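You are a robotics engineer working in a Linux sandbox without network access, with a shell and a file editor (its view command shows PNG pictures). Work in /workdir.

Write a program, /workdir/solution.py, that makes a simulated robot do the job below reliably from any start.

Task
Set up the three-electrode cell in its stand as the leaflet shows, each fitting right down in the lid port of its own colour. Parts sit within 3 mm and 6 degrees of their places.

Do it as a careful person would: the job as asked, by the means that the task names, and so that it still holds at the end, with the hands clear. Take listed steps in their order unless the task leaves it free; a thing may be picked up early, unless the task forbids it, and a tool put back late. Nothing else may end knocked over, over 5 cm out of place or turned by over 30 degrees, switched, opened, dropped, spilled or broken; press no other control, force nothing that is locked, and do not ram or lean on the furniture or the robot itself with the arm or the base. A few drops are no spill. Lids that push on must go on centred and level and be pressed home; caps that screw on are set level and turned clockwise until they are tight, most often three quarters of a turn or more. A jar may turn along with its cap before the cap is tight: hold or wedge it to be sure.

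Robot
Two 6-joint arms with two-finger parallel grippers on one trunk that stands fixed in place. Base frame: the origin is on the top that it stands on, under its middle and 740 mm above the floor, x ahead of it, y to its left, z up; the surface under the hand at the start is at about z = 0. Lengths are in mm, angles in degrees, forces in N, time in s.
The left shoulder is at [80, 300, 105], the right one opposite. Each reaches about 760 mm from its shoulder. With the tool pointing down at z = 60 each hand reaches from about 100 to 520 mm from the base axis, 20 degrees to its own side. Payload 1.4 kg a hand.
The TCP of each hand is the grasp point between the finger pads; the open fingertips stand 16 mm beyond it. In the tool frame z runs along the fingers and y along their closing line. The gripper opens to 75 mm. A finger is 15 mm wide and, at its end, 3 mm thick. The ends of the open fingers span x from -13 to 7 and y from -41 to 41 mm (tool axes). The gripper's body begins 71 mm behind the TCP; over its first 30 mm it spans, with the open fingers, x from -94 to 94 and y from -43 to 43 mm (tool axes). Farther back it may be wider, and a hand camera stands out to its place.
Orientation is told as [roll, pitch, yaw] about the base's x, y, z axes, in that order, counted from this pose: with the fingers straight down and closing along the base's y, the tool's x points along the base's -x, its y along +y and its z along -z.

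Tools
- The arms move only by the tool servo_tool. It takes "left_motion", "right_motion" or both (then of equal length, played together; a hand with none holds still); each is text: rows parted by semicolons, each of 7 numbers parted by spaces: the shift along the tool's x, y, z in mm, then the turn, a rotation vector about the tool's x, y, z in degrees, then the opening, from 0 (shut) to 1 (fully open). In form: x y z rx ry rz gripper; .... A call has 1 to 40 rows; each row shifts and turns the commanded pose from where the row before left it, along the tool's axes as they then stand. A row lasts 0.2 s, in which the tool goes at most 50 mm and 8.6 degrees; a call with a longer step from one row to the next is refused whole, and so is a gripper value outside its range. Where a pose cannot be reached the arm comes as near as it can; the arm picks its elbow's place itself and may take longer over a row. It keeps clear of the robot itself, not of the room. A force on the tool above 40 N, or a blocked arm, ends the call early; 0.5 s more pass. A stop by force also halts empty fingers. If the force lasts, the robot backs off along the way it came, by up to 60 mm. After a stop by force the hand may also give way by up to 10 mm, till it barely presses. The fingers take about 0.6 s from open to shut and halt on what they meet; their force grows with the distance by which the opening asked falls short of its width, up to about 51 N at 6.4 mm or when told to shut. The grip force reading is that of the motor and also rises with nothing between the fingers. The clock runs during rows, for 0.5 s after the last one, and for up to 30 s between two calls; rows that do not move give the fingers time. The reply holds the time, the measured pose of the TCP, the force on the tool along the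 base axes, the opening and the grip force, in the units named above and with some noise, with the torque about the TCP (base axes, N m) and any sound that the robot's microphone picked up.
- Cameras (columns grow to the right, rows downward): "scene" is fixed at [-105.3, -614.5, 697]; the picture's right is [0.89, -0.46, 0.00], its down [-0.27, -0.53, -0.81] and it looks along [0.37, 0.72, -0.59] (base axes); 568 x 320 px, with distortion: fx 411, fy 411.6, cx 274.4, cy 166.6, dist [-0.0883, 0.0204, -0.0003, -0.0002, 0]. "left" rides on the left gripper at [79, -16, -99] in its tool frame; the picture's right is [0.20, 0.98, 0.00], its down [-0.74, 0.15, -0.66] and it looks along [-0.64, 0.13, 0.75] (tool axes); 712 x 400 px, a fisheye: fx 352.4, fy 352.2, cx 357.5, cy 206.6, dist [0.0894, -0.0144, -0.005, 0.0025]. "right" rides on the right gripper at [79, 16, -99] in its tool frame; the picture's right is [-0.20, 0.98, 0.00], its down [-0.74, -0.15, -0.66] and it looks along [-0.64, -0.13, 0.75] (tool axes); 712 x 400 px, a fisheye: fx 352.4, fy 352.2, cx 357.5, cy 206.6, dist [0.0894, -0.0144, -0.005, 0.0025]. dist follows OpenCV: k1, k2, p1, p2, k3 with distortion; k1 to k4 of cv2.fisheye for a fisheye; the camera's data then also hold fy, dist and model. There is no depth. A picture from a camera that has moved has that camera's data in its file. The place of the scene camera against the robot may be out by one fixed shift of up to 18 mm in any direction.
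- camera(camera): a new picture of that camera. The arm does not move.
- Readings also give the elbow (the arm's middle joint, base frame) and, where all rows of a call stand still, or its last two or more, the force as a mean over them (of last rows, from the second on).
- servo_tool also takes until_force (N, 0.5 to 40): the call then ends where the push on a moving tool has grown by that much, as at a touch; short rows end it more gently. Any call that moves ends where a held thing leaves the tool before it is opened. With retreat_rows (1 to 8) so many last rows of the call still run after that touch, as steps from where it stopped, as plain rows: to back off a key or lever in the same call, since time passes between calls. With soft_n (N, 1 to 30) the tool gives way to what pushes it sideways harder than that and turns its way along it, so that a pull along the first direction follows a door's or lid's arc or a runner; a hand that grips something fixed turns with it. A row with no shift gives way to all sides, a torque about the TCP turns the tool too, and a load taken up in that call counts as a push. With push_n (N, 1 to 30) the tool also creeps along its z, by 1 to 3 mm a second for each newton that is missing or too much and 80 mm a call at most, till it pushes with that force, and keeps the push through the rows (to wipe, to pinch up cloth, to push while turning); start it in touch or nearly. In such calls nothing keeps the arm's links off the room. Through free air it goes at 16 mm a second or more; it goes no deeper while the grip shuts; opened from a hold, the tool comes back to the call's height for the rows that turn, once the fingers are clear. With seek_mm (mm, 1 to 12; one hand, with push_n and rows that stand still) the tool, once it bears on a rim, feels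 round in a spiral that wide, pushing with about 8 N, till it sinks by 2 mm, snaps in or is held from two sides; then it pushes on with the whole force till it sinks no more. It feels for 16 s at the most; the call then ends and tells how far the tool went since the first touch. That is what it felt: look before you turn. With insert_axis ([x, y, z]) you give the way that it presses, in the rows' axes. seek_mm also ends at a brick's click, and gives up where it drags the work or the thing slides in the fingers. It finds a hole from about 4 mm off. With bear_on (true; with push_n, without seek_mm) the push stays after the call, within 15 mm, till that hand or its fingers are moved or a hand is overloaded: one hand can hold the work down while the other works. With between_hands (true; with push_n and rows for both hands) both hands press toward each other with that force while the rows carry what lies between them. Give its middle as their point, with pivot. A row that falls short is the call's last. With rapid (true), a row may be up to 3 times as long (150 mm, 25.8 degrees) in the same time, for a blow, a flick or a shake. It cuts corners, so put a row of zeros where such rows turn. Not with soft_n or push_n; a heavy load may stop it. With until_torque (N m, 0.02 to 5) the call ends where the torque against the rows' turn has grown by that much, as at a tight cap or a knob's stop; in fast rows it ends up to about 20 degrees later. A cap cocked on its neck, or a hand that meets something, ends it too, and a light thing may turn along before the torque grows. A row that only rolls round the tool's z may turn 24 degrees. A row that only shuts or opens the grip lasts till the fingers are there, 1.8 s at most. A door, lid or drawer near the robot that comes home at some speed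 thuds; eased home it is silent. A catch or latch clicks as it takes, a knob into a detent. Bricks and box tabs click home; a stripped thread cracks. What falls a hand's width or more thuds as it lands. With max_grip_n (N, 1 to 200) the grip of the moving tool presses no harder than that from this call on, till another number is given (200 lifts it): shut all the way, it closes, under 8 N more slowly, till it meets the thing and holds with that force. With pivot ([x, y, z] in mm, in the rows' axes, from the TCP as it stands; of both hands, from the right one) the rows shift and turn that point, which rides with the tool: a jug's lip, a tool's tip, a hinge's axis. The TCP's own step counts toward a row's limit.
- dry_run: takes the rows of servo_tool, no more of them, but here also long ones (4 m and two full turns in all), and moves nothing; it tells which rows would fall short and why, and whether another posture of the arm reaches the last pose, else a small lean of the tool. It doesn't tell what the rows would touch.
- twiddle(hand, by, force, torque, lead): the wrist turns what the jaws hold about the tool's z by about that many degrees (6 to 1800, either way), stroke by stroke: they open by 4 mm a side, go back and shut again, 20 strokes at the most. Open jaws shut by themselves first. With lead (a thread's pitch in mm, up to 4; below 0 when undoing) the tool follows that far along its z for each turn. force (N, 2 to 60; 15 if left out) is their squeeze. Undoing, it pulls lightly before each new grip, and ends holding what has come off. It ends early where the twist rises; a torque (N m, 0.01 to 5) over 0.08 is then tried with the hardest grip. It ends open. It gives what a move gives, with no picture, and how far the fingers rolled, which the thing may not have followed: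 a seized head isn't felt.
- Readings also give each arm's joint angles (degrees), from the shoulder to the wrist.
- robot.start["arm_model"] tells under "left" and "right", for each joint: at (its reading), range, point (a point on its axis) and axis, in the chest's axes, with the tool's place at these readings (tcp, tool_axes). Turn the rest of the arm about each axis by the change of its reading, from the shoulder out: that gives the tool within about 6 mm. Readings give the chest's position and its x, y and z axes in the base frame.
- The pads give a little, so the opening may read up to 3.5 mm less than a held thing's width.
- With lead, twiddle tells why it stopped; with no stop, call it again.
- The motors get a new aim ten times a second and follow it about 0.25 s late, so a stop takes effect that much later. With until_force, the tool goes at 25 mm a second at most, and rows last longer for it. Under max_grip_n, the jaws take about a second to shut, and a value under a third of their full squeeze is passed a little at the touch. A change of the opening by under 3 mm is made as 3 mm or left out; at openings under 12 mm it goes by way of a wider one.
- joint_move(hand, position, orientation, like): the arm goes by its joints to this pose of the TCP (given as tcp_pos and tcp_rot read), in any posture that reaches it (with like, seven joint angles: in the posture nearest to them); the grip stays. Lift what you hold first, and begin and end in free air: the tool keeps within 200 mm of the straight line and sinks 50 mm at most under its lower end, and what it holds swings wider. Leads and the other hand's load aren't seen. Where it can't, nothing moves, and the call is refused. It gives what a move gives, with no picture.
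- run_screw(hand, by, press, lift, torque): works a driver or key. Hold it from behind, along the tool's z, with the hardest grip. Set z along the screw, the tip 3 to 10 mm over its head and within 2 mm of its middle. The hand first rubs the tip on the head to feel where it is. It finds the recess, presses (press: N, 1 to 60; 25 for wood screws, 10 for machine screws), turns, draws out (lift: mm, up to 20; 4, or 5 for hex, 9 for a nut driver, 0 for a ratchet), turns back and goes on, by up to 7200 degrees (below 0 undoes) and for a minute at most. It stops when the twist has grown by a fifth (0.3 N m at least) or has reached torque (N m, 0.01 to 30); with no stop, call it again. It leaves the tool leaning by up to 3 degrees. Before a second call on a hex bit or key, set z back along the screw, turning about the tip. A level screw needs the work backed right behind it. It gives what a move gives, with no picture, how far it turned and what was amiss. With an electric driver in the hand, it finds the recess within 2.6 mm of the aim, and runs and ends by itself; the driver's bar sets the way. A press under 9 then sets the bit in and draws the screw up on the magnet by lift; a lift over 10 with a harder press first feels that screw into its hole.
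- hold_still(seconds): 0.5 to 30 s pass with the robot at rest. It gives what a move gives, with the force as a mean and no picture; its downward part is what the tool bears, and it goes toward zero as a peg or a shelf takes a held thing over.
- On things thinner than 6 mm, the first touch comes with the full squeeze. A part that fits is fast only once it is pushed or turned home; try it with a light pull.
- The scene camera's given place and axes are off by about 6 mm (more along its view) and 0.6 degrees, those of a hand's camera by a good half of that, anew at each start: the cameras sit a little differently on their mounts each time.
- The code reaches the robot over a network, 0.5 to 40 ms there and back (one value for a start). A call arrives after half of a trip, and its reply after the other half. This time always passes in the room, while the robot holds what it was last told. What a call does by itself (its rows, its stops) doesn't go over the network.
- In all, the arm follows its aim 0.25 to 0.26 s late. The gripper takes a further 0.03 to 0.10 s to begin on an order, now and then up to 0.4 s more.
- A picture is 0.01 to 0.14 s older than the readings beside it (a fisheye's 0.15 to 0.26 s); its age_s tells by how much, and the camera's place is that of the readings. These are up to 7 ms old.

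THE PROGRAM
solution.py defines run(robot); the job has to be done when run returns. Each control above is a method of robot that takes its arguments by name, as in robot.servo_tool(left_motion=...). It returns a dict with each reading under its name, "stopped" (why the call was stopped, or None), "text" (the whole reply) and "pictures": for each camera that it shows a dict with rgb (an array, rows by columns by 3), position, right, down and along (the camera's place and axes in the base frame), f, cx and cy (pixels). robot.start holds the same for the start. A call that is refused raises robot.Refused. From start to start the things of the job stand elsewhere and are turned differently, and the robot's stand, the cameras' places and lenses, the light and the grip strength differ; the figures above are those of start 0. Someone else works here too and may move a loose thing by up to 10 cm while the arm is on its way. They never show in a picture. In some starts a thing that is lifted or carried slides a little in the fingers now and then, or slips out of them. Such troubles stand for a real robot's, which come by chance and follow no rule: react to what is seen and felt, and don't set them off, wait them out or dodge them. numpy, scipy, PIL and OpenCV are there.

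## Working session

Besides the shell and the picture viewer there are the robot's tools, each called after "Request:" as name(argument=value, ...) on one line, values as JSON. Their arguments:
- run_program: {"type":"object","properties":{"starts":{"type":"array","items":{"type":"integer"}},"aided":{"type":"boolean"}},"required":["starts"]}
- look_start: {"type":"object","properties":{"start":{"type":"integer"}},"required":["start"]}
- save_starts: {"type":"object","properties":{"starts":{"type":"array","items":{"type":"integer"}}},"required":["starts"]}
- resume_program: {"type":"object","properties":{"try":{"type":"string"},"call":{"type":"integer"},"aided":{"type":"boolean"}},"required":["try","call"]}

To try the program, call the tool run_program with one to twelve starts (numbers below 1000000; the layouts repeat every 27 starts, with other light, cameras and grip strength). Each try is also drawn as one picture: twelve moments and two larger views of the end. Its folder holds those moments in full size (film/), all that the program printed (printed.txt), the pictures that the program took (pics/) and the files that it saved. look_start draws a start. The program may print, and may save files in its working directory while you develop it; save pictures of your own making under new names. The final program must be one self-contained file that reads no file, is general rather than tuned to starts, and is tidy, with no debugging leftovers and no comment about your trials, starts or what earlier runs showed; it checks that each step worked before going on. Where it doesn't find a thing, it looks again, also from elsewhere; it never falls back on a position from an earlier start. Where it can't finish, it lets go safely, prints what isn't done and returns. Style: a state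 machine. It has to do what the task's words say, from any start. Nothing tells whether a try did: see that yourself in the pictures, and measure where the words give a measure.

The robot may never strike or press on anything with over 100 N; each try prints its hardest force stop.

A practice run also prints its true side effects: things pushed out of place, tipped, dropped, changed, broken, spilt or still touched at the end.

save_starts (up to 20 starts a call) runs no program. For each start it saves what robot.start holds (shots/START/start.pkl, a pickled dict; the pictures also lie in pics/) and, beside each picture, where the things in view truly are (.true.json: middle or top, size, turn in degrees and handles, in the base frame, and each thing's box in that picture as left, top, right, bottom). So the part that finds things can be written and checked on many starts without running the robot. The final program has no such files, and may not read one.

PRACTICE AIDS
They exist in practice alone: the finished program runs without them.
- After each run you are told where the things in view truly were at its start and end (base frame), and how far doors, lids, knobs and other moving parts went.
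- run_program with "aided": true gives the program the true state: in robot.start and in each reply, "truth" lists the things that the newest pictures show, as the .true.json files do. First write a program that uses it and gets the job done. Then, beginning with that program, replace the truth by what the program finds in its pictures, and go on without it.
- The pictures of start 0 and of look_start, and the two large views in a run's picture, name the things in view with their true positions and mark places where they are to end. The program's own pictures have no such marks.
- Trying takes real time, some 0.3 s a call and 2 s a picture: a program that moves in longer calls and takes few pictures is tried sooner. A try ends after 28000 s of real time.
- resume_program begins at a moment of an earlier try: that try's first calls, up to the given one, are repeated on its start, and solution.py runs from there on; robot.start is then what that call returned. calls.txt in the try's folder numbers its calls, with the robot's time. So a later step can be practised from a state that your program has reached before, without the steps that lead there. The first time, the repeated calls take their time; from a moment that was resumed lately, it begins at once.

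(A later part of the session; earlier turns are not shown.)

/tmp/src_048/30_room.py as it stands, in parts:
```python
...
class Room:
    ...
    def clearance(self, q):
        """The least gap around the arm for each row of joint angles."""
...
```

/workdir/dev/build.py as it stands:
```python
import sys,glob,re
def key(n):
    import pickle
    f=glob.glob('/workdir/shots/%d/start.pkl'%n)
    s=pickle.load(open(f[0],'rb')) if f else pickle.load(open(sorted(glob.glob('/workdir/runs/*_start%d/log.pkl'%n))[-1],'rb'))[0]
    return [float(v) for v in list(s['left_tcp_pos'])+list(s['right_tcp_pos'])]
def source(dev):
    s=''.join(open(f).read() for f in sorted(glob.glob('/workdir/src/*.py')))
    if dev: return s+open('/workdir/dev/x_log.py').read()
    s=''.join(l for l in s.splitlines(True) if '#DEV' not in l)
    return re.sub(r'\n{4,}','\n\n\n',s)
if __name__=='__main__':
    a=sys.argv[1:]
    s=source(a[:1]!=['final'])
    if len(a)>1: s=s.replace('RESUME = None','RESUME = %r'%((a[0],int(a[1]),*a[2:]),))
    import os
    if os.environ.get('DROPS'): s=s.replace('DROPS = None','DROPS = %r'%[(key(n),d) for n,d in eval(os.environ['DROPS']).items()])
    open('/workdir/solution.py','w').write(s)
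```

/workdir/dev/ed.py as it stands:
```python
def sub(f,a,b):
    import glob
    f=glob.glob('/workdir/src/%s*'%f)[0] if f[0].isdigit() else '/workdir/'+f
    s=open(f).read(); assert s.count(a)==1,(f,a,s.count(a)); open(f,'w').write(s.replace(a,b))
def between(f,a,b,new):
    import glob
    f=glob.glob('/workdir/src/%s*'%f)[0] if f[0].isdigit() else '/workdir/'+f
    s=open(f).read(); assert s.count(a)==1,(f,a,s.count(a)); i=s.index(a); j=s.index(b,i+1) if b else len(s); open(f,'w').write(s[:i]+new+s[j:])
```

Request:
run_program(starts=[6021,6023,6025,6027,6028,6031,6032,6034,6037,6038,6040,6041])

```text
start 6021: the program ran to its end; ended at 552 s after 244 calls; force stops 0; side effects: none; picture: runs/048_start6021/film.png
truly, at the start (base frame, mm): cell stand middle [293.0, 167.0, 18.0], turned -149.0 degrees; glass cell middle [370.0, 338.0, 35.0], turned 109.0 degrees; cell lid middle [352.0, 427.0, 10.0], turned 163.0 degrees; port stopper middle [137.0, -91.0, 77.0], turned -93.0 degrees; gas tube middle [134.0, -171.0, 66.0], turned -93.0 degrees; counter electrode middle [141.0, -11.0, 73.0], turned -93.0 degrees; reference electrode middle [136.0, -131.0, 80.0], turned -93.0 degrees; working electrode middle [139.0, -51.0, 87.0], turned -93.0 degrees; leaflet middle [536.0, 200.0, 133.0], turned -90.0 degrees; cap middle [610.0, -310.0, 129.0], turned -80.0 degrees; lab bottle middle [610.0, -310.0, 68.0], turned -80.0 degrees; conical flask middle [610.0, -430.0, 73.0], turned -90.0 degrees; electrode holder middle [137.0, -91.0, 39.0], turned -93.0 degrees; box of nitrile gloves middle [610.0, 650.0, 33.0], turned -86.0 degrees
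truly, at the end (base frame, mm): cell stand middle [293.0, 167.0, 18.0], turned -149.0 degrees; glass cell middle [293.0, 167.0, 50.0], turned 63.0 degrees; cell lid middle [294.0, 167.0, 85.0], turned -147.0 degrees; port stopper middle [284.0, 182.0, 94.0], turned -31.0 degrees; gas tube middle [303.0, 153.0, 83.0], turned -37.0 degrees; counter electrode middle [308.0, 177.0, 90.0], turned -40.0 degrees; reference electrode middle [279.0, 158.0, 97.0], turned -44.0 degrees; working electrode middle [294.0, 167.0, 104.0], turned -22.0 degrees; electrode holder middle [137.0, -91.0, 39.0], turned -93.0 degrees; leaflet middle [536.0, 200.0, 133.0], turned -90.0 degrees; cap middle [610.0, -310.0, 129.0], turned -80.0 degrees; conical flask middle [610.0, -430.0, 73.0], turned -90.0 degrees; lab bottle middle [610.0, -310.0, 68.0], turned -80.0 degrees
Setback: the yellow did not go in.
The cell is set up.
todo [] calls 244 pics 88 real 985 cpu 77 MB 692 {'ser': 659, 'cam': 198}

start 6023: the program ran to its end; ended at 523 s after 224 calls; force stops 0; side effects: none; picture: runs/048_start6023/film.png
truly, at the start (base frame, mm): cell stand middle [230.0, 159.0, 18.0], turned 130.0 degrees; glass cell middle [234.0, 329.0, 35.0], turned -68.0 degrees; cell lid middle [366.0, 405.0, 10.0], turned -14.0 degrees; port stopper middle [143.0, -88.0, 77.0], turned -71.0 degrees; gas tube middle [169.0, -164.0, 66.0], turned -71.0 degrees; counter electrode middle [117.0, -13.0, 73.0], turned -71.0 degrees; reference electrode middle [156.0, -126.0, 80.0], turned -71.0 degrees; working electrode middle [130.0, -51.0, 87.0], turned -71.0 degrees; cap middle [610.0, -310.0, 129.0], turned -80.0 degrees; lab bottle middle [610.0, -310.0, 68.0], turned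 -80.0 degrees; leaflet middle [560.0, 115.0, 133.0], turned -96.0 degrees; conical flask middle [610.0, -430.0, 73.0], turned -90.0 degrees; electrode holder middle [143.0, -88.0, 39.0], turned -71.0 degrees; box of nitrile gloves middle [610.0, 650.0, 33.0], turned -86.0 degrees
truly, at the end (base frame, mm): cell stand middle [230.0, 159.0, 18.0], turned 130.0 degrees; glass cell middle [231.0, 159.0, 50.0], turned -141.0 degrees; cell lid middle [232.0, 160.0, 85.0], turned 130.0 degrees; port stopper middle [245.0, 171.0, 94.0], turned -45.0 degrees; gas tube middle [218.0, 149.0, 83.0], turned -49.0 degrees; counter electrode middle [243.0, 147.0, 90.0], turned -15.0 degrees; reference electrode middle [221.0, 174.0, 97.0], turned -27.0 degrees; working electrode middle [231.0, 160.0, 104.0], turned -41.0 degrees; electrode holder middle [143.0, -88.0, 39.0], turned -71.0 degrees; cap middle [610.0, -310.0, 129.0], turned -80.0 degrees; conical flask middle [610.0, -430.0, 73.0], turned -90.0 degrees; lab bottle middle [610.0, -310.0, 68.0], turned -80.0 degrees; leaflet middle [560.0, 115.0, 133.0], turned -96.0 degrees
The cell is set up.
todo [] calls 224 pics 82 real 917 cpu 87 MB 739 {'ser': 589, 'cam': 185}

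start 6025: the program ran to its end; ended at 533 s after 229 calls; force stops 0; side effects: none; picture: runs/048_start6025/film.png
truly, at the start (base frame, mm): cell stand middle [331.0, -220.0, 18.0], turned -84.0 degrees; glass cell middle [291.0, -36.0, 35.0], turned -31.0 degrees; cell lid middle [175.0, -35.0, 10.0], turned 12.0 degrees; port stopper middle [247.0, -461.0, 77.0], turned -72.0 degrees; counter electrode middle [222.0, -385.0, 73.0], turned -72.0 degrees; reference electrode middle [259.0, -499.0, 80.0], turned -72.0 degrees; working electrode middle [235.0, -423.0, 87.0], turned -72.0 degrees; electrode holder middle [247.0, -461.0, 39.0], turned -72.0 degrees; box of nitrile gloves middle [660.0, 300.0, 33.0], turned -86.0 degrees
truly, at the end (base frame, mm): cell stand middle [331.0, -220.0, 18.0], turned -84.0 degrees; glass cell middle [332.0, -221.0, 50.0], turned -77.0 degrees; cell lid middle [332.0, -221.0, 85.0], turned -85.0 degrees; port stopper middle [315.0, -222.0, 94.0], turned 28.0 degrees; gas tube middle [350.0, -220.0, 83.0], turned 26.0 degrees; counter electrode middle [331.0, -203.0, 90.0], turned -32.0 degrees; reference electrode middle [334.0, -238.0, 97.0], turned -16.0 degrees; working electrode middle [333.0, -221.0, 104.0], turned -28.0 degrees; electrode holder middle [247.0, -461.0, 39.0], turned -72.0 degrees
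The cell is set up.
todo [] calls 229 pics 81 real 923 cpu 87 MB 703 {'ser': 609, 'cam': 164}

start 6027: the program ran to its end; ended at 538 s after 218 calls; force stops 0; side effects: none; picture: runs/048_start6027/film.png
truly, at the start (base frame, mm): cell stand middle [303.0, -306.0, 18.0], turned 170.0 degrees; glass cell middle [159.0, -112.0, 35.0], turned -131.0 degrees; cell lid middle [333.0, -32.0, 10.0], turned 141.0 degrees; port stopper middle [242.0, -563.0, 77.0], turned -128.0 degrees; gas tube middle [193.0, -626.0, 66.0], turned -128.0 degrees; counter electrode middle [292.0, -500.0, 73.0], turned -128.0 degrees; reference electrode middle [217.0, -594.0, 80.0], turned -128.0 degrees; working electrode middle [267.0, -531.0, 87.0], turned -128.0 degrees; leaflet middle [533.0, -415.0, 133.0], turned -99.0 degrees; box of nitrile gloves middle [660.0, 200.0, 33.0], turned -86.0 degrees; electrode holder middle [242.0, -563.0, 39.0], turned -128.0 degrees
truly, at the end (base frame, mm): cell stand middle [303.0, -306.0, 18.0], turned 170.0 degrees; glass cell middle [303.0, -307.0, 50.0], turned 179.0 degrees; cell lid middle [304.0, -308.0, 85.0], turned 170.0 degrees; port stopper middle [307.0, -291.0, 94.0], turned 10.0 degrees; gas tube middle [301.0, -325.0, 83.0], turned -105.0 degrees; counter electrode middle [321.0, -311.0, 90.0], turned -19.0 degrees; reference electrode middle [286.0, -305.0, 97.0], turned -71.0 degrees; working electrode middle [303.0, -307.0, 104.0], turned -90.0 degrees; electrode holder middle [242.0, -563.0, 39.0], turned -128.0 degrees; leaflet middle [533.0, -415.0, 133.0], turned -99.0 degrees
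The cell is set up.
todo [] calls 218 pics 82 real 926 cpu 106 MB 731 {'ser': 575, 'cam': 192}

start 6028: the program ran to its end; ended at 503 s after 205 calls; force stops 0; side effects: none; picture: runs/048_start6028/film.png
truly, at the start (base frame, mm): cell stand middle [248.0, -237.0, 18.0], turned 152.0 degrees; glass cell middle [204.0, -101.0, 35.0], turned -117.0 degrees; cell lid middle [490.0, -58.0, 10.0], turned 36.0 degrees; port stopper middle [263.0, -487.0, 77.0], turned -122.0 degrees; gas tube middle [220.0, -555.0, 66.0], turned -122.0 degrees; counter electrode middle [306.0, -420.0, 73.0], turned -122.0 degrees; reference electrode middle [241.0, -521.0, 80.0], turned -122.0 degrees; working electrode middle [284.0, -454.0, 87.0], turned -122.0 degrees; electrode holder middle [263.0, -487.0, 39.0], turned -122.0 degrees; box of nitrile gloves middle [660.0, 200.0, 33.0], turned -86.0 degrees; leaflet middle [558.0, -369.0, 133.0], turned -84.0 degrees
truly, at the end (base frame, mm): cell stand middle [248.0, -237.0, 18.0], turned 152.0 degrees; glass cell middle [249.0, -237.0, 50.0], turned -176.0 degrees; cell lid middle [250.0, -238.0, 85.0], turned 153.0 degrees; port stopper middle [257.0, -222.0, 94.0], turned 30.0 degrees; gas tube middle [241.0, -253.0, 83.0], turned -84.0 degrees; counter electrode middle [265.0, -245.0, 90.0], turned -82.0 degrees; reference electrode middle [234.0, -229.0, 97.0], turned -56.0 degrees; working electrode middle [249.0, -238.0, 104.0], turned -87.0 degrees; electrode holder middle [263.0, -487.0, 39.0], turned -122.0 degrees; leaflet middle [558.0, -369.0, 133.0], turned -84.0 degrees
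The cell is set up.
todo [] calls 205 pics 80 real 912 cpu 111 MB 705 {'ser': 548, 'cam': 175}

start 6031: the program ran to its end; ended at 593 s after 279 calls; force stops 0; side effects: none; picture: runs/048_start6031/film.png
truly, at the start (base frame, mm): cell stand middle [298.0, -299.0, 18.0], turned 19.0 degrees; glass cell middle [177.0, -153.0, 35.0], turned -120.0 degrees; cell lid middle [266.0, -27.0, 10.0], turned -1.0 degrees; port stopper middle [245.0, -514.0, 77.0], turned -69.0 degrees; gas tube middle [273.0, -589.0, 66.0], turned -69.0 degrees; counter electrode middle [216.0, -439.0, 73.0], turned -69.0 degrees; reference electrode middle [259.0, -552.0, 80.0], turned -69.0 degrees; working electrode middle [231.0, -477.0, 87.0], turned -69.0 degrees; leaflet middle [572.0, -410.0, 133.0], turned -71.0 degrees; electrode holder middle [245.0, -514.0, 39.0], turned -69.0 degrees; box of nitrile gloves middle [660.0, 200.0, 33.0], turned -86.0 degrees
truly, at the end (base frame, mm): cell stand middle [298.0, -299.0, 18.0], turned 19.0 degrees; glass cell middle [299.0, -299.0, 50.0], turned -103.0 degrees; cell lid middle [299.0, -300.0, 85.0], turned 18.0 degrees; port stopper middle [304.0, -317.0, 94.0], turned 4.0 degrees; gas tube middle [293.0, -284.0, 83.0], turned 9.0 degrees; counter electrode middle [282.0, -306.0, 90.0], turned 2.0 degrees; reference electrode middle [316.0, -294.0, 97.0], turned -28.0 degrees; working electrode middle [299.0, -300.0, 104.0], turned -7.0 degrees; electrode holder middle [245.0, -514.0, 39.0], turned -69.0 degrees; leaflet middle [572.0, -410.0, 133.0], turned -71.0 degrees
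Setback: the cell is not where it was.
Setback: the yellow did not go in.
Setback: the yellow did not go in.
The cell is set up.
todo [] calls 279 pics 100 real 1154 cpu 92 MB 715 {'ser': 766, 'cam': 227}

start 6032: the program ran to its end; ended at 583 s after 243 calls; force stops 0; side effects: none; picture: runs/048_start6032/film.png
truly, at the start (base frame, mm): cell stand middle [371.0, -222.0, 18.0], turned 97.0 degrees; glass cell middle [224.0, -214.0, 35.0], turned -133.0 degrees; cell lid middle [197.0, -14.0, 10.0], turned -136.0 degrees; port stopper middle [263.0, -505.0, 77.0], turned -100.0 degrees; counter electrode middle [277.0, -427.0, 73.0], turned -100.0 degrees; reference electrode middle [256.0, -545.0, 80.0], turned -100.0 degrees; working electrode middle [270.0, -466.0, 87.0], turned -100.0 degrees; electrode holder middle [263.0, -505.0, 39.0], turned -100.0 degrees; box of nitrile gloves middle [660.0, 200.0, 33.0], turned -86.0 degrees
truly, at the end (base frame, mm): cell stand middle [371.0, -222.0, 18.0], turned 97.0 degrees; glass cell middle [371.0, -222.0, 50.0], turned -127.0 degrees; cell lid middle [371.0, -223.0, 85.0], turned 97.0 degrees; port stopper middle [389.0, -221.0, 94.0], turned 22.0 degrees; gas tube middle [354.0, -225.0, 83.0], turned 21.0 degrees; counter electrode middle [374.0, -240.0, 90.0], turned -59.0 degrees; reference electrode middle [369.0, -205.0, 97.0], turned -41.0 degrees; working electrode middle [371.0, -223.0, 104.0], turned -29.0 degrees; electrode holder middle [263.0, -505.0, 39.0], turned -100.0 degrees; leaflet middle [613.0, -222.0, 133.0], turned -98.0 degrees
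The cell is set up.
todo [] calls 243 pics 84 real 1042 cpu 102 MB 692 {'ser': 684, 'cam': 187}

start 6034: the program ran to its end; ended at 543 s after 220 calls; force stops 0; side effects: none; picture: runs/048_start6034/film.png
truly, at the start (base frame, mm): cell stand middle [134.0, 118.0, 18.0], turned 85.0 degrees; glass cell middle [261.0, 232.0, 35.0], turned 68.0 degrees; cell lid middle [353.0, 397.0, 10.0], turned -122.0 degrees; port stopper middle [257.0, -119.0, 77.0], turned -111.0 degrees; gas tube middle [229.0, -194.0, 66.0], turned -111.0 degrees; counter electrode middle [286.0, -45.0, 73.0], turned -111.0 degrees; reference electrode middle [243.0, -157.0, 80.0], turned -111.0 degrees; working electrode middle [272.0, -82.0, 87.0], turned -111.0 degrees; electrode holder middle [257.0, -119.0, 39.0], turned -111.0 degrees; leaflet middle [580.0, 96.0, 133.0], turned -108.0 degrees; cap middle [660.0, -360.0, 129.0], turned -80.0 degrees; lab bottle middle [660.0, -360.0, 68.0], turned -80.0 degrees; conical flask middle [660.0, -480.0, 73.0], turned -90.0 degrees; box of nitrile gloves middle [660.0, 600.0, 33.0], turned -86.0 degrees
truly, at the end (base frame, mm): cell stand middle [134.0, 118.0, 18.0], turned 85.0 degrees; glass cell middle [135.0, 119.0, 50.0], turned 26.0 degrees; cell lid middle [135.0, 119.0, 85.0], turned 85.0 degrees; port stopper middle [152.0, 117.0, 94.0], turned -76.0 degrees; gas tube middle [118.0, 121.0, 83.0], turned -88.0 degrees; counter electrode middle [134.0, 101.0, 90.0], turned -84.0 degrees; reference electrode middle [137.0, 136.0, 97.0], turned -114.0 degrees; working electrode middle [135.0, 119.0, 104.0], turned -75.0 degrees; electrode holder middle [257.0, -119.0, 39.0], turned -111.0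 degrees; cap middle [660.0, -360.0, 129.0], turned -80.0 degrees; leaflet middle [580.0, 96.0, 133.0], turned -108.0 degrees; lab bottle middle [660.0, -360.0, 68.0], turned -80.0 degrees
The cell is set up.
todo [] calls 220 pics 79 real 980 cpu 89 MB 667 {'ser': 651, 'cam': 188}

start 6037: the program ran to its end; ended at 546 s after 252 calls; force stops 0; side effects: none; picture: runs/048_start6037/film.png
truly, at the start (base frame, mm): cell stand middle [250.0, -317.0, 18.0], turned -114.0 degrees; glass cell middle [339.0, -178.0, 35.0], turned -12.0 degrees; cell lid middle [355.0, -17.0, 10.0], turned -53.0 degrees; port stopper middle [209.0, -545.0, 77.0], turned -104.0 degrees; gas tube middle [189.0, -622.0, 66.0], turned -104.0 degrees; counter electrode middle [229.0, -467.0, 73.0], turned -104.0 degrees; reference electrode middle [199.0, -583.0, 80.0], turned -104.0 degrees; working electrode middle [219.0, -506.0, 87.0], turned -104.0 degrees; leaflet middle [541.0, -189.0, 133.0], turned -89.0 degrees; box of nitrile gloves middle [660.0, 200.0, 33.0], turned -86.0 degrees; electrode holder middle [209.0, -545.0, 39.0], turned -104.0 degrees
truly, at the end (base frame, mm): cell stand middle [250.0, -317.0, 18.0], turned -114.0 degrees; glass cell middle [251.0, -318.0, 50.0], turned -60.0 degrees; cell lid middle [251.0, -319.0, 85.0], turned -114.0 degrees; port stopper middle [235.0, -312.0, 94.0], turned 0.0 degrees; gas tube middle [267.0, -326.0, 83.0], turned -1.0 degrees; counter electrode middle [258.0, -303.0, 90.0], turned -48.0 degrees; reference electrode middle [244.0, -335.0, 97.0], turned -51.0 degrees; working electrode middle [251.0, -318.0, 104.0], turned -74.0 degrees; electrode holder middle [209.0, -545.0, 39.0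], turned -104.0 degrees; leaflet middle [541.0, -189.0, 133.0], turned -89.0 degrees
Setback: the red did not go in.
The cell is set up.
todo [] calls 252 pics 92 real 1007 cpu 90 MB 707 {'ser': 641, 'cam': 217}

start 6038: the program did not end by itself; ended at 481 s after 209 calls; force stops 0; side effects: ec working is still touched; picture: runs/048_start6038/film.png
truly, at the start (base frame, mm): cell stand middle [225.0, -234.0, 18.0], turned -57.0 degrees; glass cell middle [202.0, -50.0, 35.0], turned -111.0 degrees; cell lid middle [313.0, -67.0, 10.0], turned -12.0 degrees; port stopper middle [291.0, -459.0, 77.0], turned -90.0 degrees; gas tube middle [291.0, -539.0, 66.0], turned -90.0 degrees; counter electrode middle [292.0, -379.0, 73.0], turned -90.0 degrees; reference electrode middle [291.0, -499.0, 80.0], turned -90.0 degrees; working electrode middle [292.0, -419.0, 87.0], turned -90.0 degrees; electrode holder middle [291.0, -459.0, 39.0], turned -90.0 degrees; box of nitrile gloves middle [610.0, 250.0, 33.0], turned -86.0 degrees; leaflet middle [467.0, -371.0, 133.0], turned -92.0 degrees
truly, at the end (base frame, mm): cell stand middle [225.0, -234.0, 18.0], turned -57.0 degrees; glass cell middle [226.0, -235.0, 50.0], turned 167.0 degrees; cell lid middle [226.0, -235.0, 85.0], turned -58.0 degrees; port stopper middle [211.0, -244.0, 94.0], turned 15.0 degrees; gas tube middle [240.0, -226.0, 83.0], turned 32.0 degrees; counter electrode middle [217.0, -220.0, 90.0], turned -27.0 degrees; reference electrode middle [235.0, -250.0, 97.0], turned -30.0 degrees; working electrode middle [225.0, -234.0, 173.0], turned -38.0 degrees; electrode holder middle [291.0, -459.0, 39.0], turned -90.0 degrees; leaflet middle [467.0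, -371.0, 133.0], turned -92.0 degrees

start 6040: the program ran to its end; ended at 529 s after 236 calls; force stops 0; side effects: none; picture: runs/048_start6040/film.png
truly, at the start (base frame, mm): cell stand middle [281.0, -223.0, 18.0], turned 19.0 degrees; glass cell middle [277.0, -79.0, 35.0], turned -11.0 degrees; cell lid middle [419.0, -3.0, 10.0], turned -120.0 degrees; port stopper middle [299.0, -462.0, 77.0], turned -64.0 degrees; gas tube middle [333.0, -534.0, 66.0], turned -64.0 degrees; counter electrode middle [264.0, -390.0, 73.0], turned -64.0 degrees; reference electrode middle [316.0, -498.0, 80.0], turned -64.0 degrees; working electrode middle [281.0, -426.0, 87.0], turned -64.0 degrees; electrode holder middle [299.0, -462.0, 39.0], turned -64.0 degrees; box of nitrile gloves middle [660.0, 300.0, 33.0], turned -86.0 degrees
truly, at the end (base frame, mm): cell stand middle [281.0, -223.0, 18.0], turned 19.0 degrees; glass cell middle [281.0, -224.0, 50.0], turned -50.0 degrees; cell lid middle [282.0, -224.0, 85.0], turned 21.0 degrees; port stopper middle [288.0, -241.0, 94.0], turned 21.0 degrees; gas tube middle [275.0, -208.0, 83.0], turned 29.0 degrees; counter electrode middle [265.0, -230.0, 90.0], turned 5.0 degrees; reference electrode middle [298.0, -218.0, 97.0], turned -14.0 degrees; working electrode middle [282.0, -224.0, 104.0], turned -15.0 degrees; electrode holder middle [299.0, -462.0, 39.0], turned -64.0 degrees; leaflet middle [543.0, -291.0, 133.0], turned -92.0 degrees
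The cell is set up.
todo [] calls 236 pics 87 real 964 cpu 82 MB 727 {'ser': 642, 'cam': 184}

start 6041: the program ran to its end; ended at 565 s after 226 calls; force stops 0; side effects: none; picture: runs/048_start6041/film.png
truly, at the start (base frame, mm): cell stand middle [256.0, 186.0, 18.0], turned -44.0 degrees; glass cell middle [346.0, 370.0, 35.0], turned -42.0 degrees; cell lid middle [201.0, 390.0, 10.0], turned 143.0 degrees; port stopper middle [276.0, -178.0, 77.0], turned -54.0 degrees; gas tube middle [323.0, -243.0, 66.0], turned -54.0 degrees; counter electrode middle [230.0, -113.0, 73.0], turned -54.0 degrees; reference electrode middle [300.0, -211.0, 80.0], turned -54.0 degrees; working electrode middle [253.0, -146.0, 87.0], turned -54.0 degrees; leaflet middle [565.0, 210.0, 133.0], turned -94.0 degrees; electrode holder middle [276.0, -178.0, 39.0], turned -54.0 degrees; cap middle [660.0, -360.0, 129.0], turned -80.0 degrees; lab bottle middle [660.0, -360.0, 68.0], turned -80.0 degrees; conical flask middle [660.0, -480.0, 73.0], turned -90.0 degrees; box of nitrile gloves middle [660.0, 600.0, 33.0], turned -86.0 degrees
truly, at the end (base frame, mm): cell stand middle [256.0, 186.0, 18.0], turned -44.0 degrees; glass cell middle [256.0, 186.0, 50.0], turned -64.0 degrees; cell lid middle [256.0, 185.0, 85.0], turned -42.0 degrees; port stopper middle [244.0, 172.0, 94.0], turned -101.0 degrees; gas tube middle [267.0, 198.0, 83.0], turned -28.0 degrees; counter electrode middle [243.0, 196.0, 90.0], turned -11.0 degrees; reference electrode middle [269.0, 173.0, 97.0], turned -5.0 degrees; working electrode middle [255.0, 185.0, 104.0], turned -33.0 degrees; electrode holder middle [276.0, -178.0, 39.0], turned -54.0 degrees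; leaflet middle [565.0, 210.0, 133.0], turned -94.0 degrees; cap middle [660.0, -360.0, 129.0], turned -80.0 degrees; lab bottle middle [660.0, -360.0, 68.0], turned -80.0 degrees
The cell is set up.
todo [] calls 226 pics 80 real 1051 cpu 102 MB 693 {'ser': 700, 'cam': 183}
```

```bash
cd /workdir; sed -n 1,125p src/30_room.py
```

```text
# ---------------------------------------------------------------- keeping clear

POLE = np.array([[0, 0, 35, 58]] + [[-0.15 * z, 0, z, 52] for z in range(90, 560, 50)], float)
CLUTTER = 150  # The height of whatever else may stand on the table.
FOLD = 75  # The robot lets no hand camera come nearer to its shoulder, going by the readings.


def block_gaps(blocks, points):
    """The distance of points from the nearest block (x, y, yaw, half length, half width, rounding, top)."""
    gap = np.full(points.shape[:-1], 999.0)
    for x, y, yaw, a, b, r, top in blocks:
        u, v = points[..., 0] - x, points[..., 1] - y
        c, s = np.cos(yaw), np.sin(yaw)
        side = np.hypot(np.maximum(np.abs(u * c + v * s) - a, 0), np.maximum(np.abs(v * c - u * s) - b, 0)) - r
        above = points[..., 2] - top
        gap = np.minimum(gap, np.where((side > 0) & (above > 0), np.hypot(side, above), np.maximum(side, above)))
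    return gap


class Room:
    """What one arm must keep clear of: the table, blocks on it, walls, the camera pole and the other arm's balls.

    Outside the open areas, which are given as blocks too, it also stays above whatever else may stand on the table.
    If there is a floor, the blocks that a part stands on, the fingertips may come close to it and to the table.
    """

    def __init__(self, arm, blocks, walls, others, in_hand, areas, floor=None):
        self.arm, self.blocks, self.in_hand, self.areas, self.floor = arm, blocks, in_hand, areas, floor
        self.walls, self.others = walls, np.vstack([POLE, others])

    def clearance(self, q):
        """The least gap around the arm for each row of joint angles."""
        if len(q) > 1000:
            return np.concatenate([self.clearance(q[k:k + 1000]) for k in range(0, len(q), 1000)])
        valid = self.arm.spare(q) > -1
        centres, radii = self.arm.balls(self.arm.true_frames(q[valid]), self.in_hand)
        foot, upper = len(LINK_BALLS[0]), len(LINK_BALLS[0]) + len(LINK_BALLS[1])
        hand = len(radii) - len(self.in_hand)
        ground = np.minimum(block_gaps(self.floor or [], centres[:, foot:]), centres[:, foot:, 2])
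        leeway = 0 if self.floor is None else np.where(radii[foot:] < np.minimum(ground, 4), 10, 0)
        near = np.minimum(block_gaps(self.blocks, centres[:, foot:]), ground + leeway) - radii[foot:]
        low = np.maximum(centres[:, upper:, 2] - CLUTTER, -block_gaps(self.areas, centres[:, upper:])) - radii[upper:]
        apart = distances(centres[:, foot:], self.others[:, :3]) - radii[foot:, None] - self.others[:, 3]
        own = distances(centres[:, hand:], centres[:, :upper]) - radii[hand:, None] - radii[:upper]
        wall = (self.walls[:, 2] - centres[..., :2] @ self.walls[:, :2].T).min(-1) - radii
        frames = self.arm.frames(q[valid])
        fold = norm((frames[-1] @ self.arm.mount - frames[1])[:, :3, 3]) - FOLD
        gap = np.full(len(q), -99.0)
        gap[valid] = np.min([near.min(1), low.min(1) + 10, apart.min((1, 2)) - 18, own.min((1, 2)) - 7, wall.min(1),
                             fold], 0)
        return gap

    def apart(self, q):
        """The least gap between the arm and the other arm."""
        centres, radii = self.arm.balls(self.arm.true_frames(q), self.in_hand)
        other = self.others[len(POLE):]
        return (distances(centres, other[:, :3]) - radii[:, None] - other[:, 3]).min((1, 2))

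    def passable(self, a, b, margin):
        """Which of the straight lines in joint space from a to b are free."""
        a, b = np.broadcast_arrays(a, b)
        free = np.ones(len(a), bool)
        steps = int(np.abs(b - a).max(initial=0) / (2 * RAD)) + 2
        for part in (np.array([0.5]), np.linspace(0.1, 0.9, 6), np.linspace(0, 1, steps)):
            k = np.flatnonzero(free)
            if len(k):
                q = a[k, None] + part[:, None] * (b[k] - a[k])[:, None]
                free[k] = self.clearance(q.reshape(-1, 6)).reshape(len(k), -1).min(1) > margin
        return free

    def route(self, start, goal, level=None):
        """A dense free line of joint angles. With level, a tool pose, the tool keeps that pose's lean on the way."""
        margin = min(20, self.clearance(np.array([start, goal])).min() - 1.5)
        corners = [start, goal] if self.passable(start[None], goal[None], margin)[0] else None
        for reach in (1, 0.5, 1.6, 0.5):
            corners = corners or self.detour(start, goal, margin, level, reach)
            margin = min(margin, max(0.7 * margin, 4))
        if not corners:
            raise Trouble("no free way for the %s arm" % self.arm.side)
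        return np.concatenate([np.linspace(a, b, int(np.abs(b - a).max() / RAD) + 2)[1:]
                               for a, b in zip(corners, corners[1:])])

    def detour(self, start, goal, margin, level, reach):
        """The corners of a free way over one or two stops, or None. They lie near its ends or stray by about reach."""
        arm, n = self.arm, 600
        ends = np.array([start, goal])
        if level is None:
            stops = ends[RNG.integers(0, 2, n)] + RNG.normal(0, 1, (n, 6)) * RNG.uniform(5, 35, (n, 1)) * reach * RAD
        else:
            T = arm.fk(start + RNG.choice([0, 0, 0.3, 0.5, 0.7, 1, 1], (n, 1)) * (goal - start))
            places = T[:, :3, 3] + RNG.normal(UP / 3, [1, 1, 0.6], (n, 3)) * RNG.uniform(10, 90, (n, 1)) * reach
            yaws = yaw_of(T) - yaw_of(level) + RNG.normal(0, 0.15, n)
            stops = arm.ik(shift(places) @ turn(2, yaws) @ shift(-level[:3, 3]) @ level)
        offsets = np.vstack([np.outer(np.arange(15, 150, 15), UP), circle(45 * reach, 0, 24)])
        near = arm.ik(shift(offsets)[:, None] @ arm.fk(ends)).reshape(-1, 6)
        stops = np.vstack([near, stops[np.argsort(effort(stops - start) + effort(stops - goal))]])
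        stops = stops[arm.spare(stops) > 1]
        stops = stops[self.clearance(stops) > margin][:160]
        leave = stops[self.passable(start[None], stops, margin)]
        arrive = stops[self.passable(stops, goal[None], margin)]
        a, b = np.repeat(leave, len(arrive), 0), np.tile(arrive, (len(leave), 1))
        order = np.argsort(effort(a - start) + effort(a - b) + effort(b - goal))
        for batch in order[:100], order[100::len(order) // 500 + 1]:
            free = batch[self.passable(a[batch], b[batch], margin)]
            if len(free):
                return [start, a[free[0]], b[free[0]], goal]
        return None


def distances(A, B):
    """The distances between all points of A and all points of B."""
    square = (A * A).sum(-1)[..., :, None] + (B * B).sum(-1)[..., None, :] - 2 * A @ np.swapaxes(B, -1, -2)
    return np.sqrt(np.maximum(square, 0))


def effort(change):
    """The size of a change of posture, in which the wrist counts for less."""
    return norm(change * [1, 1, 1, 0.6, 0.5, 0.3])
```

```bash
cd /workdir/dev; python3 - <<'E'
from ed import *
sub('30','''        if len(q) > 1000:
            return np.concatenate([self.clearance(q[k:k + 1000]) for k in range(0, len(q), 1000)])
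''','''        if len(q) > BATCH:
            return np.concatenate([self.clearance(q[k:k + BATCH]) for k in range(0, len(q), BATCH)])
''')
sub('30','''going by the readings.
''','''going by the readings.
BATCH = 128  # So many postures are checked at once; more would take much memory.
''')
E
time timeout 560 python3 t91.py 048_start6041 226 | tail -2
```

```text
The cell is set up.
226 {'find_leaflet': 25, 'clearance': 65, 'passable': 24, 'route': 26, 'look': 63, 'viewpoints': 67, 'closeups': 67, 'detour': 26, 'label_views': 25} held 39.621127 rss 317.472 max 353.544
real	2m28.020s
user	2m56.063s
sys	0m1.424s
```

```bash
cd /workdir/dev; cat > t92.py <<'E'
import numpy as np
# stand x y yaw | lid x y yaw | black yellow red blue green
R={5023:(353,225,118,354,225,119,369,234,338,217,363,210,346,240,354,225),
5017:(313,234,-145,314,234,-145,304,249,323,220,328,244,299,224,314,234),
5021:(333,274,-62,334,274,-63,319,266,350,283,327,290,342,259,334,275),
5004:(236,209,-27,236,208,-28,229,192,245,223,221,216,252,200,237,207),
5007:(284,-316,19,285,-316,19,291,-333,280,-300,269,-322,302,-311,286,-316),
5010:(201,155,81,201,156,81,218,153,184,159,198,139,204,173,201,156),
5013:(234,-291,174,234,-292,173,236,-275,232,-309,252,-294,217,-290,234,-292),
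5027:(263,-325,22,264,-325,23,271,-341,257,-309,249,-332,281,-318,264,-325),
5030:(253,-212,144,253,-212,144,264,-198,243,-227,267,-223,239,-202,254,-212),
6021:(293,167,-149,294,167,-147,284,182,303,153,308,177,279,158,294,167),
6023:(230,159,130,232,160,130,245,171,218,149,243,147,221,174,231,160),
6025:(331,-220,-84,332,-221,-85,315,-222,350,-220,331,-203,334,-238,333,-221),
6027:(303,-306,170,304,-308,170,307,-291,301,-325,321,-311,286,-305,303,-307),
6028:(248,-237,152,250,-238,153,257,-222,241,-253,265,-245,234,-229,249,-238),
6031:(298,-299,19,299,-300,18,304,-317,293,-284,282,-306,316,-294,299,-300),
6032:(371,-222,97,371,-223,97,389,-221,354,-225,374,-240,369,-205,371,-223),
6034:(134,118,85,135,119,85,152,117,118,121,134,101,137,136,135,119),
6037:(250,-317,-114,251,-319,-114,235,-312,267,-326,258,-303,244,-335,251,-318),
6040:(281,-223,19,282,-224,21,288,-241,275,-208,265,-230,298,-218,282,-224),
6041:(256,186,-44,256,185,-42,244,172,267,198,243,196,269,173,255,185)}
P=np.array([(0,-17.5),(0,17.5),(-17.5,0),(17.5,0),(0,0)])
def errs(r):
    a=np.radians(r[2]); M=np.array([[np.cos(a),-np.sin(a)],[np.sin(a),np.cos(a)]])
    return np.vstack([np.subtract(r[3:5],r[:2]),np.reshape(r[6:],(5,2))-r[:2]-P@M.T])
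if __name__=='__main__':
  for n,r in R.items():
    e=errs(r); print(n,np.hypot(*e.T).round(1),'mean',e.mean(0).round(1),'yaw',r[5]-r[2])
E
python3 t92.py; for r in ../runs/048_*; do echo -n "${r##*start} "; grep "sits green" $r/notes.txt 2>/dev/null | tail -1 | sed 's/.*lean//'; done
```

```text
5023 [1.  1.  0.5 1.8 1.3 1. ] mean [1.  0.2] yaw 1
5017 [1.  1.2 0.3 0.7 0.3 1. ] mean [0.7 0.2] yaw 0
5021 [1.  1.5 1.7 2.3 0.9 1.4] mean [1.3 0.5] yaw -1
5004 [1.  1.7 1.9 1.1 1.1 2.2] mean [ 0.7 -1.3] yaw -1
5007 [1.  1.4 1.8 1.6 1.6 2. ] mean [ 1.5 -0.3] yaw 0
5010 [1.  0.8 1.3 1.3 0.8 1. ] mean [0. 1.] yaw 0
5013 [1.  1.4 0.6 1.3 0.9 1. ] mean [ 0.2 -1. ] yaw -1
5027 [1.  1.5 0.6 2.3 1.8 1. ] mean [1.3 0. ] yaw 1
5030 [0.  0.7 0.9 0.7 0.3 1. ] mean [ 0.3 -0.3] yaw 0
6021 [1.  0.  1.4 1.  1.  1. ] mean [0.7 0.3] yaw 2
6023 [2.2 1.8 1.9 2.2 2.8 1.4] mean [1.7 1.2] yaw 0
6025 [1.4 1.4 2.4 1.9 1.3 2.2] mean [ 1.5 -0.8] yaw -1
6027 [2.2 2.4 2.  2.1 2.1 1. ] mean [ 0.7 -1.8] yaw 0
6028 [2.2 0.9 1.3 1.6 1.5 1.4] mean [ 1.3 -0.5] yaw 1
6031 [1.4 1.5 1.7 1.4 1.6 1.4] mean [ 0.8 -1.2] yaw -1
6032 [1.  1.3 0.9 1.1 0.4 1. ] mean [ 0.3 -0.8] yaw 0
6034 [1.4 0.8 2.1 1.6 1.6 1.4] mean [1.2 0.8] yaw 0
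6037 [2.2 2.3 2.1 2.2 2.3 1.4] mean [ 1.  -1.8] yaw 0
6040 [1.4 2.  1.6 1.4 0.8 1.4] mean [ 0.7 -1.2] yaw 2
6041 [1.  1.4 1.3 2.2 0.9 1.4] mean [-0.3 -1.2] yaw 2
6021  0.4 lid 1.4 [-0.2 -0.1]
6023  0.3 lid -0.7 [-0. -1.]
6025  0.6 lid -1.2 [0.2 0.8]
6027  0.1 lid 0.1 [-0.6  0.6]
6028  0.3 lid 0.5 [-0.7 -0.2]
6031  0.7 lid -0.7 [ 0.6 -1.2]
6032  0.2 lid -0.3 [-0.7 -0.5]
6034  0.7 lid 0.2 [ 0.7 -0.5]
6037  1.0 lid 0.1 [0.5 0.6]
6038 6040  0.5 lid 1.9 [ 0.4 -0.9]
6041  0.4 lid 1.6 [ 0.4 -0.7]
```

```bash
cd /workdir && python3 dev/build.py final && python3 -m py_compile solution.py && awk 'length>120{print FILENAME": "FNR": "length}' solution.py; grep -nE "DEV|DROPS|RESUME|note\(" solution.py | head; wc -l solution.py; md5sum solution.py
```

```text
2287 solution.py
09043535ed6210b5704cb83841440267  solution.py
```

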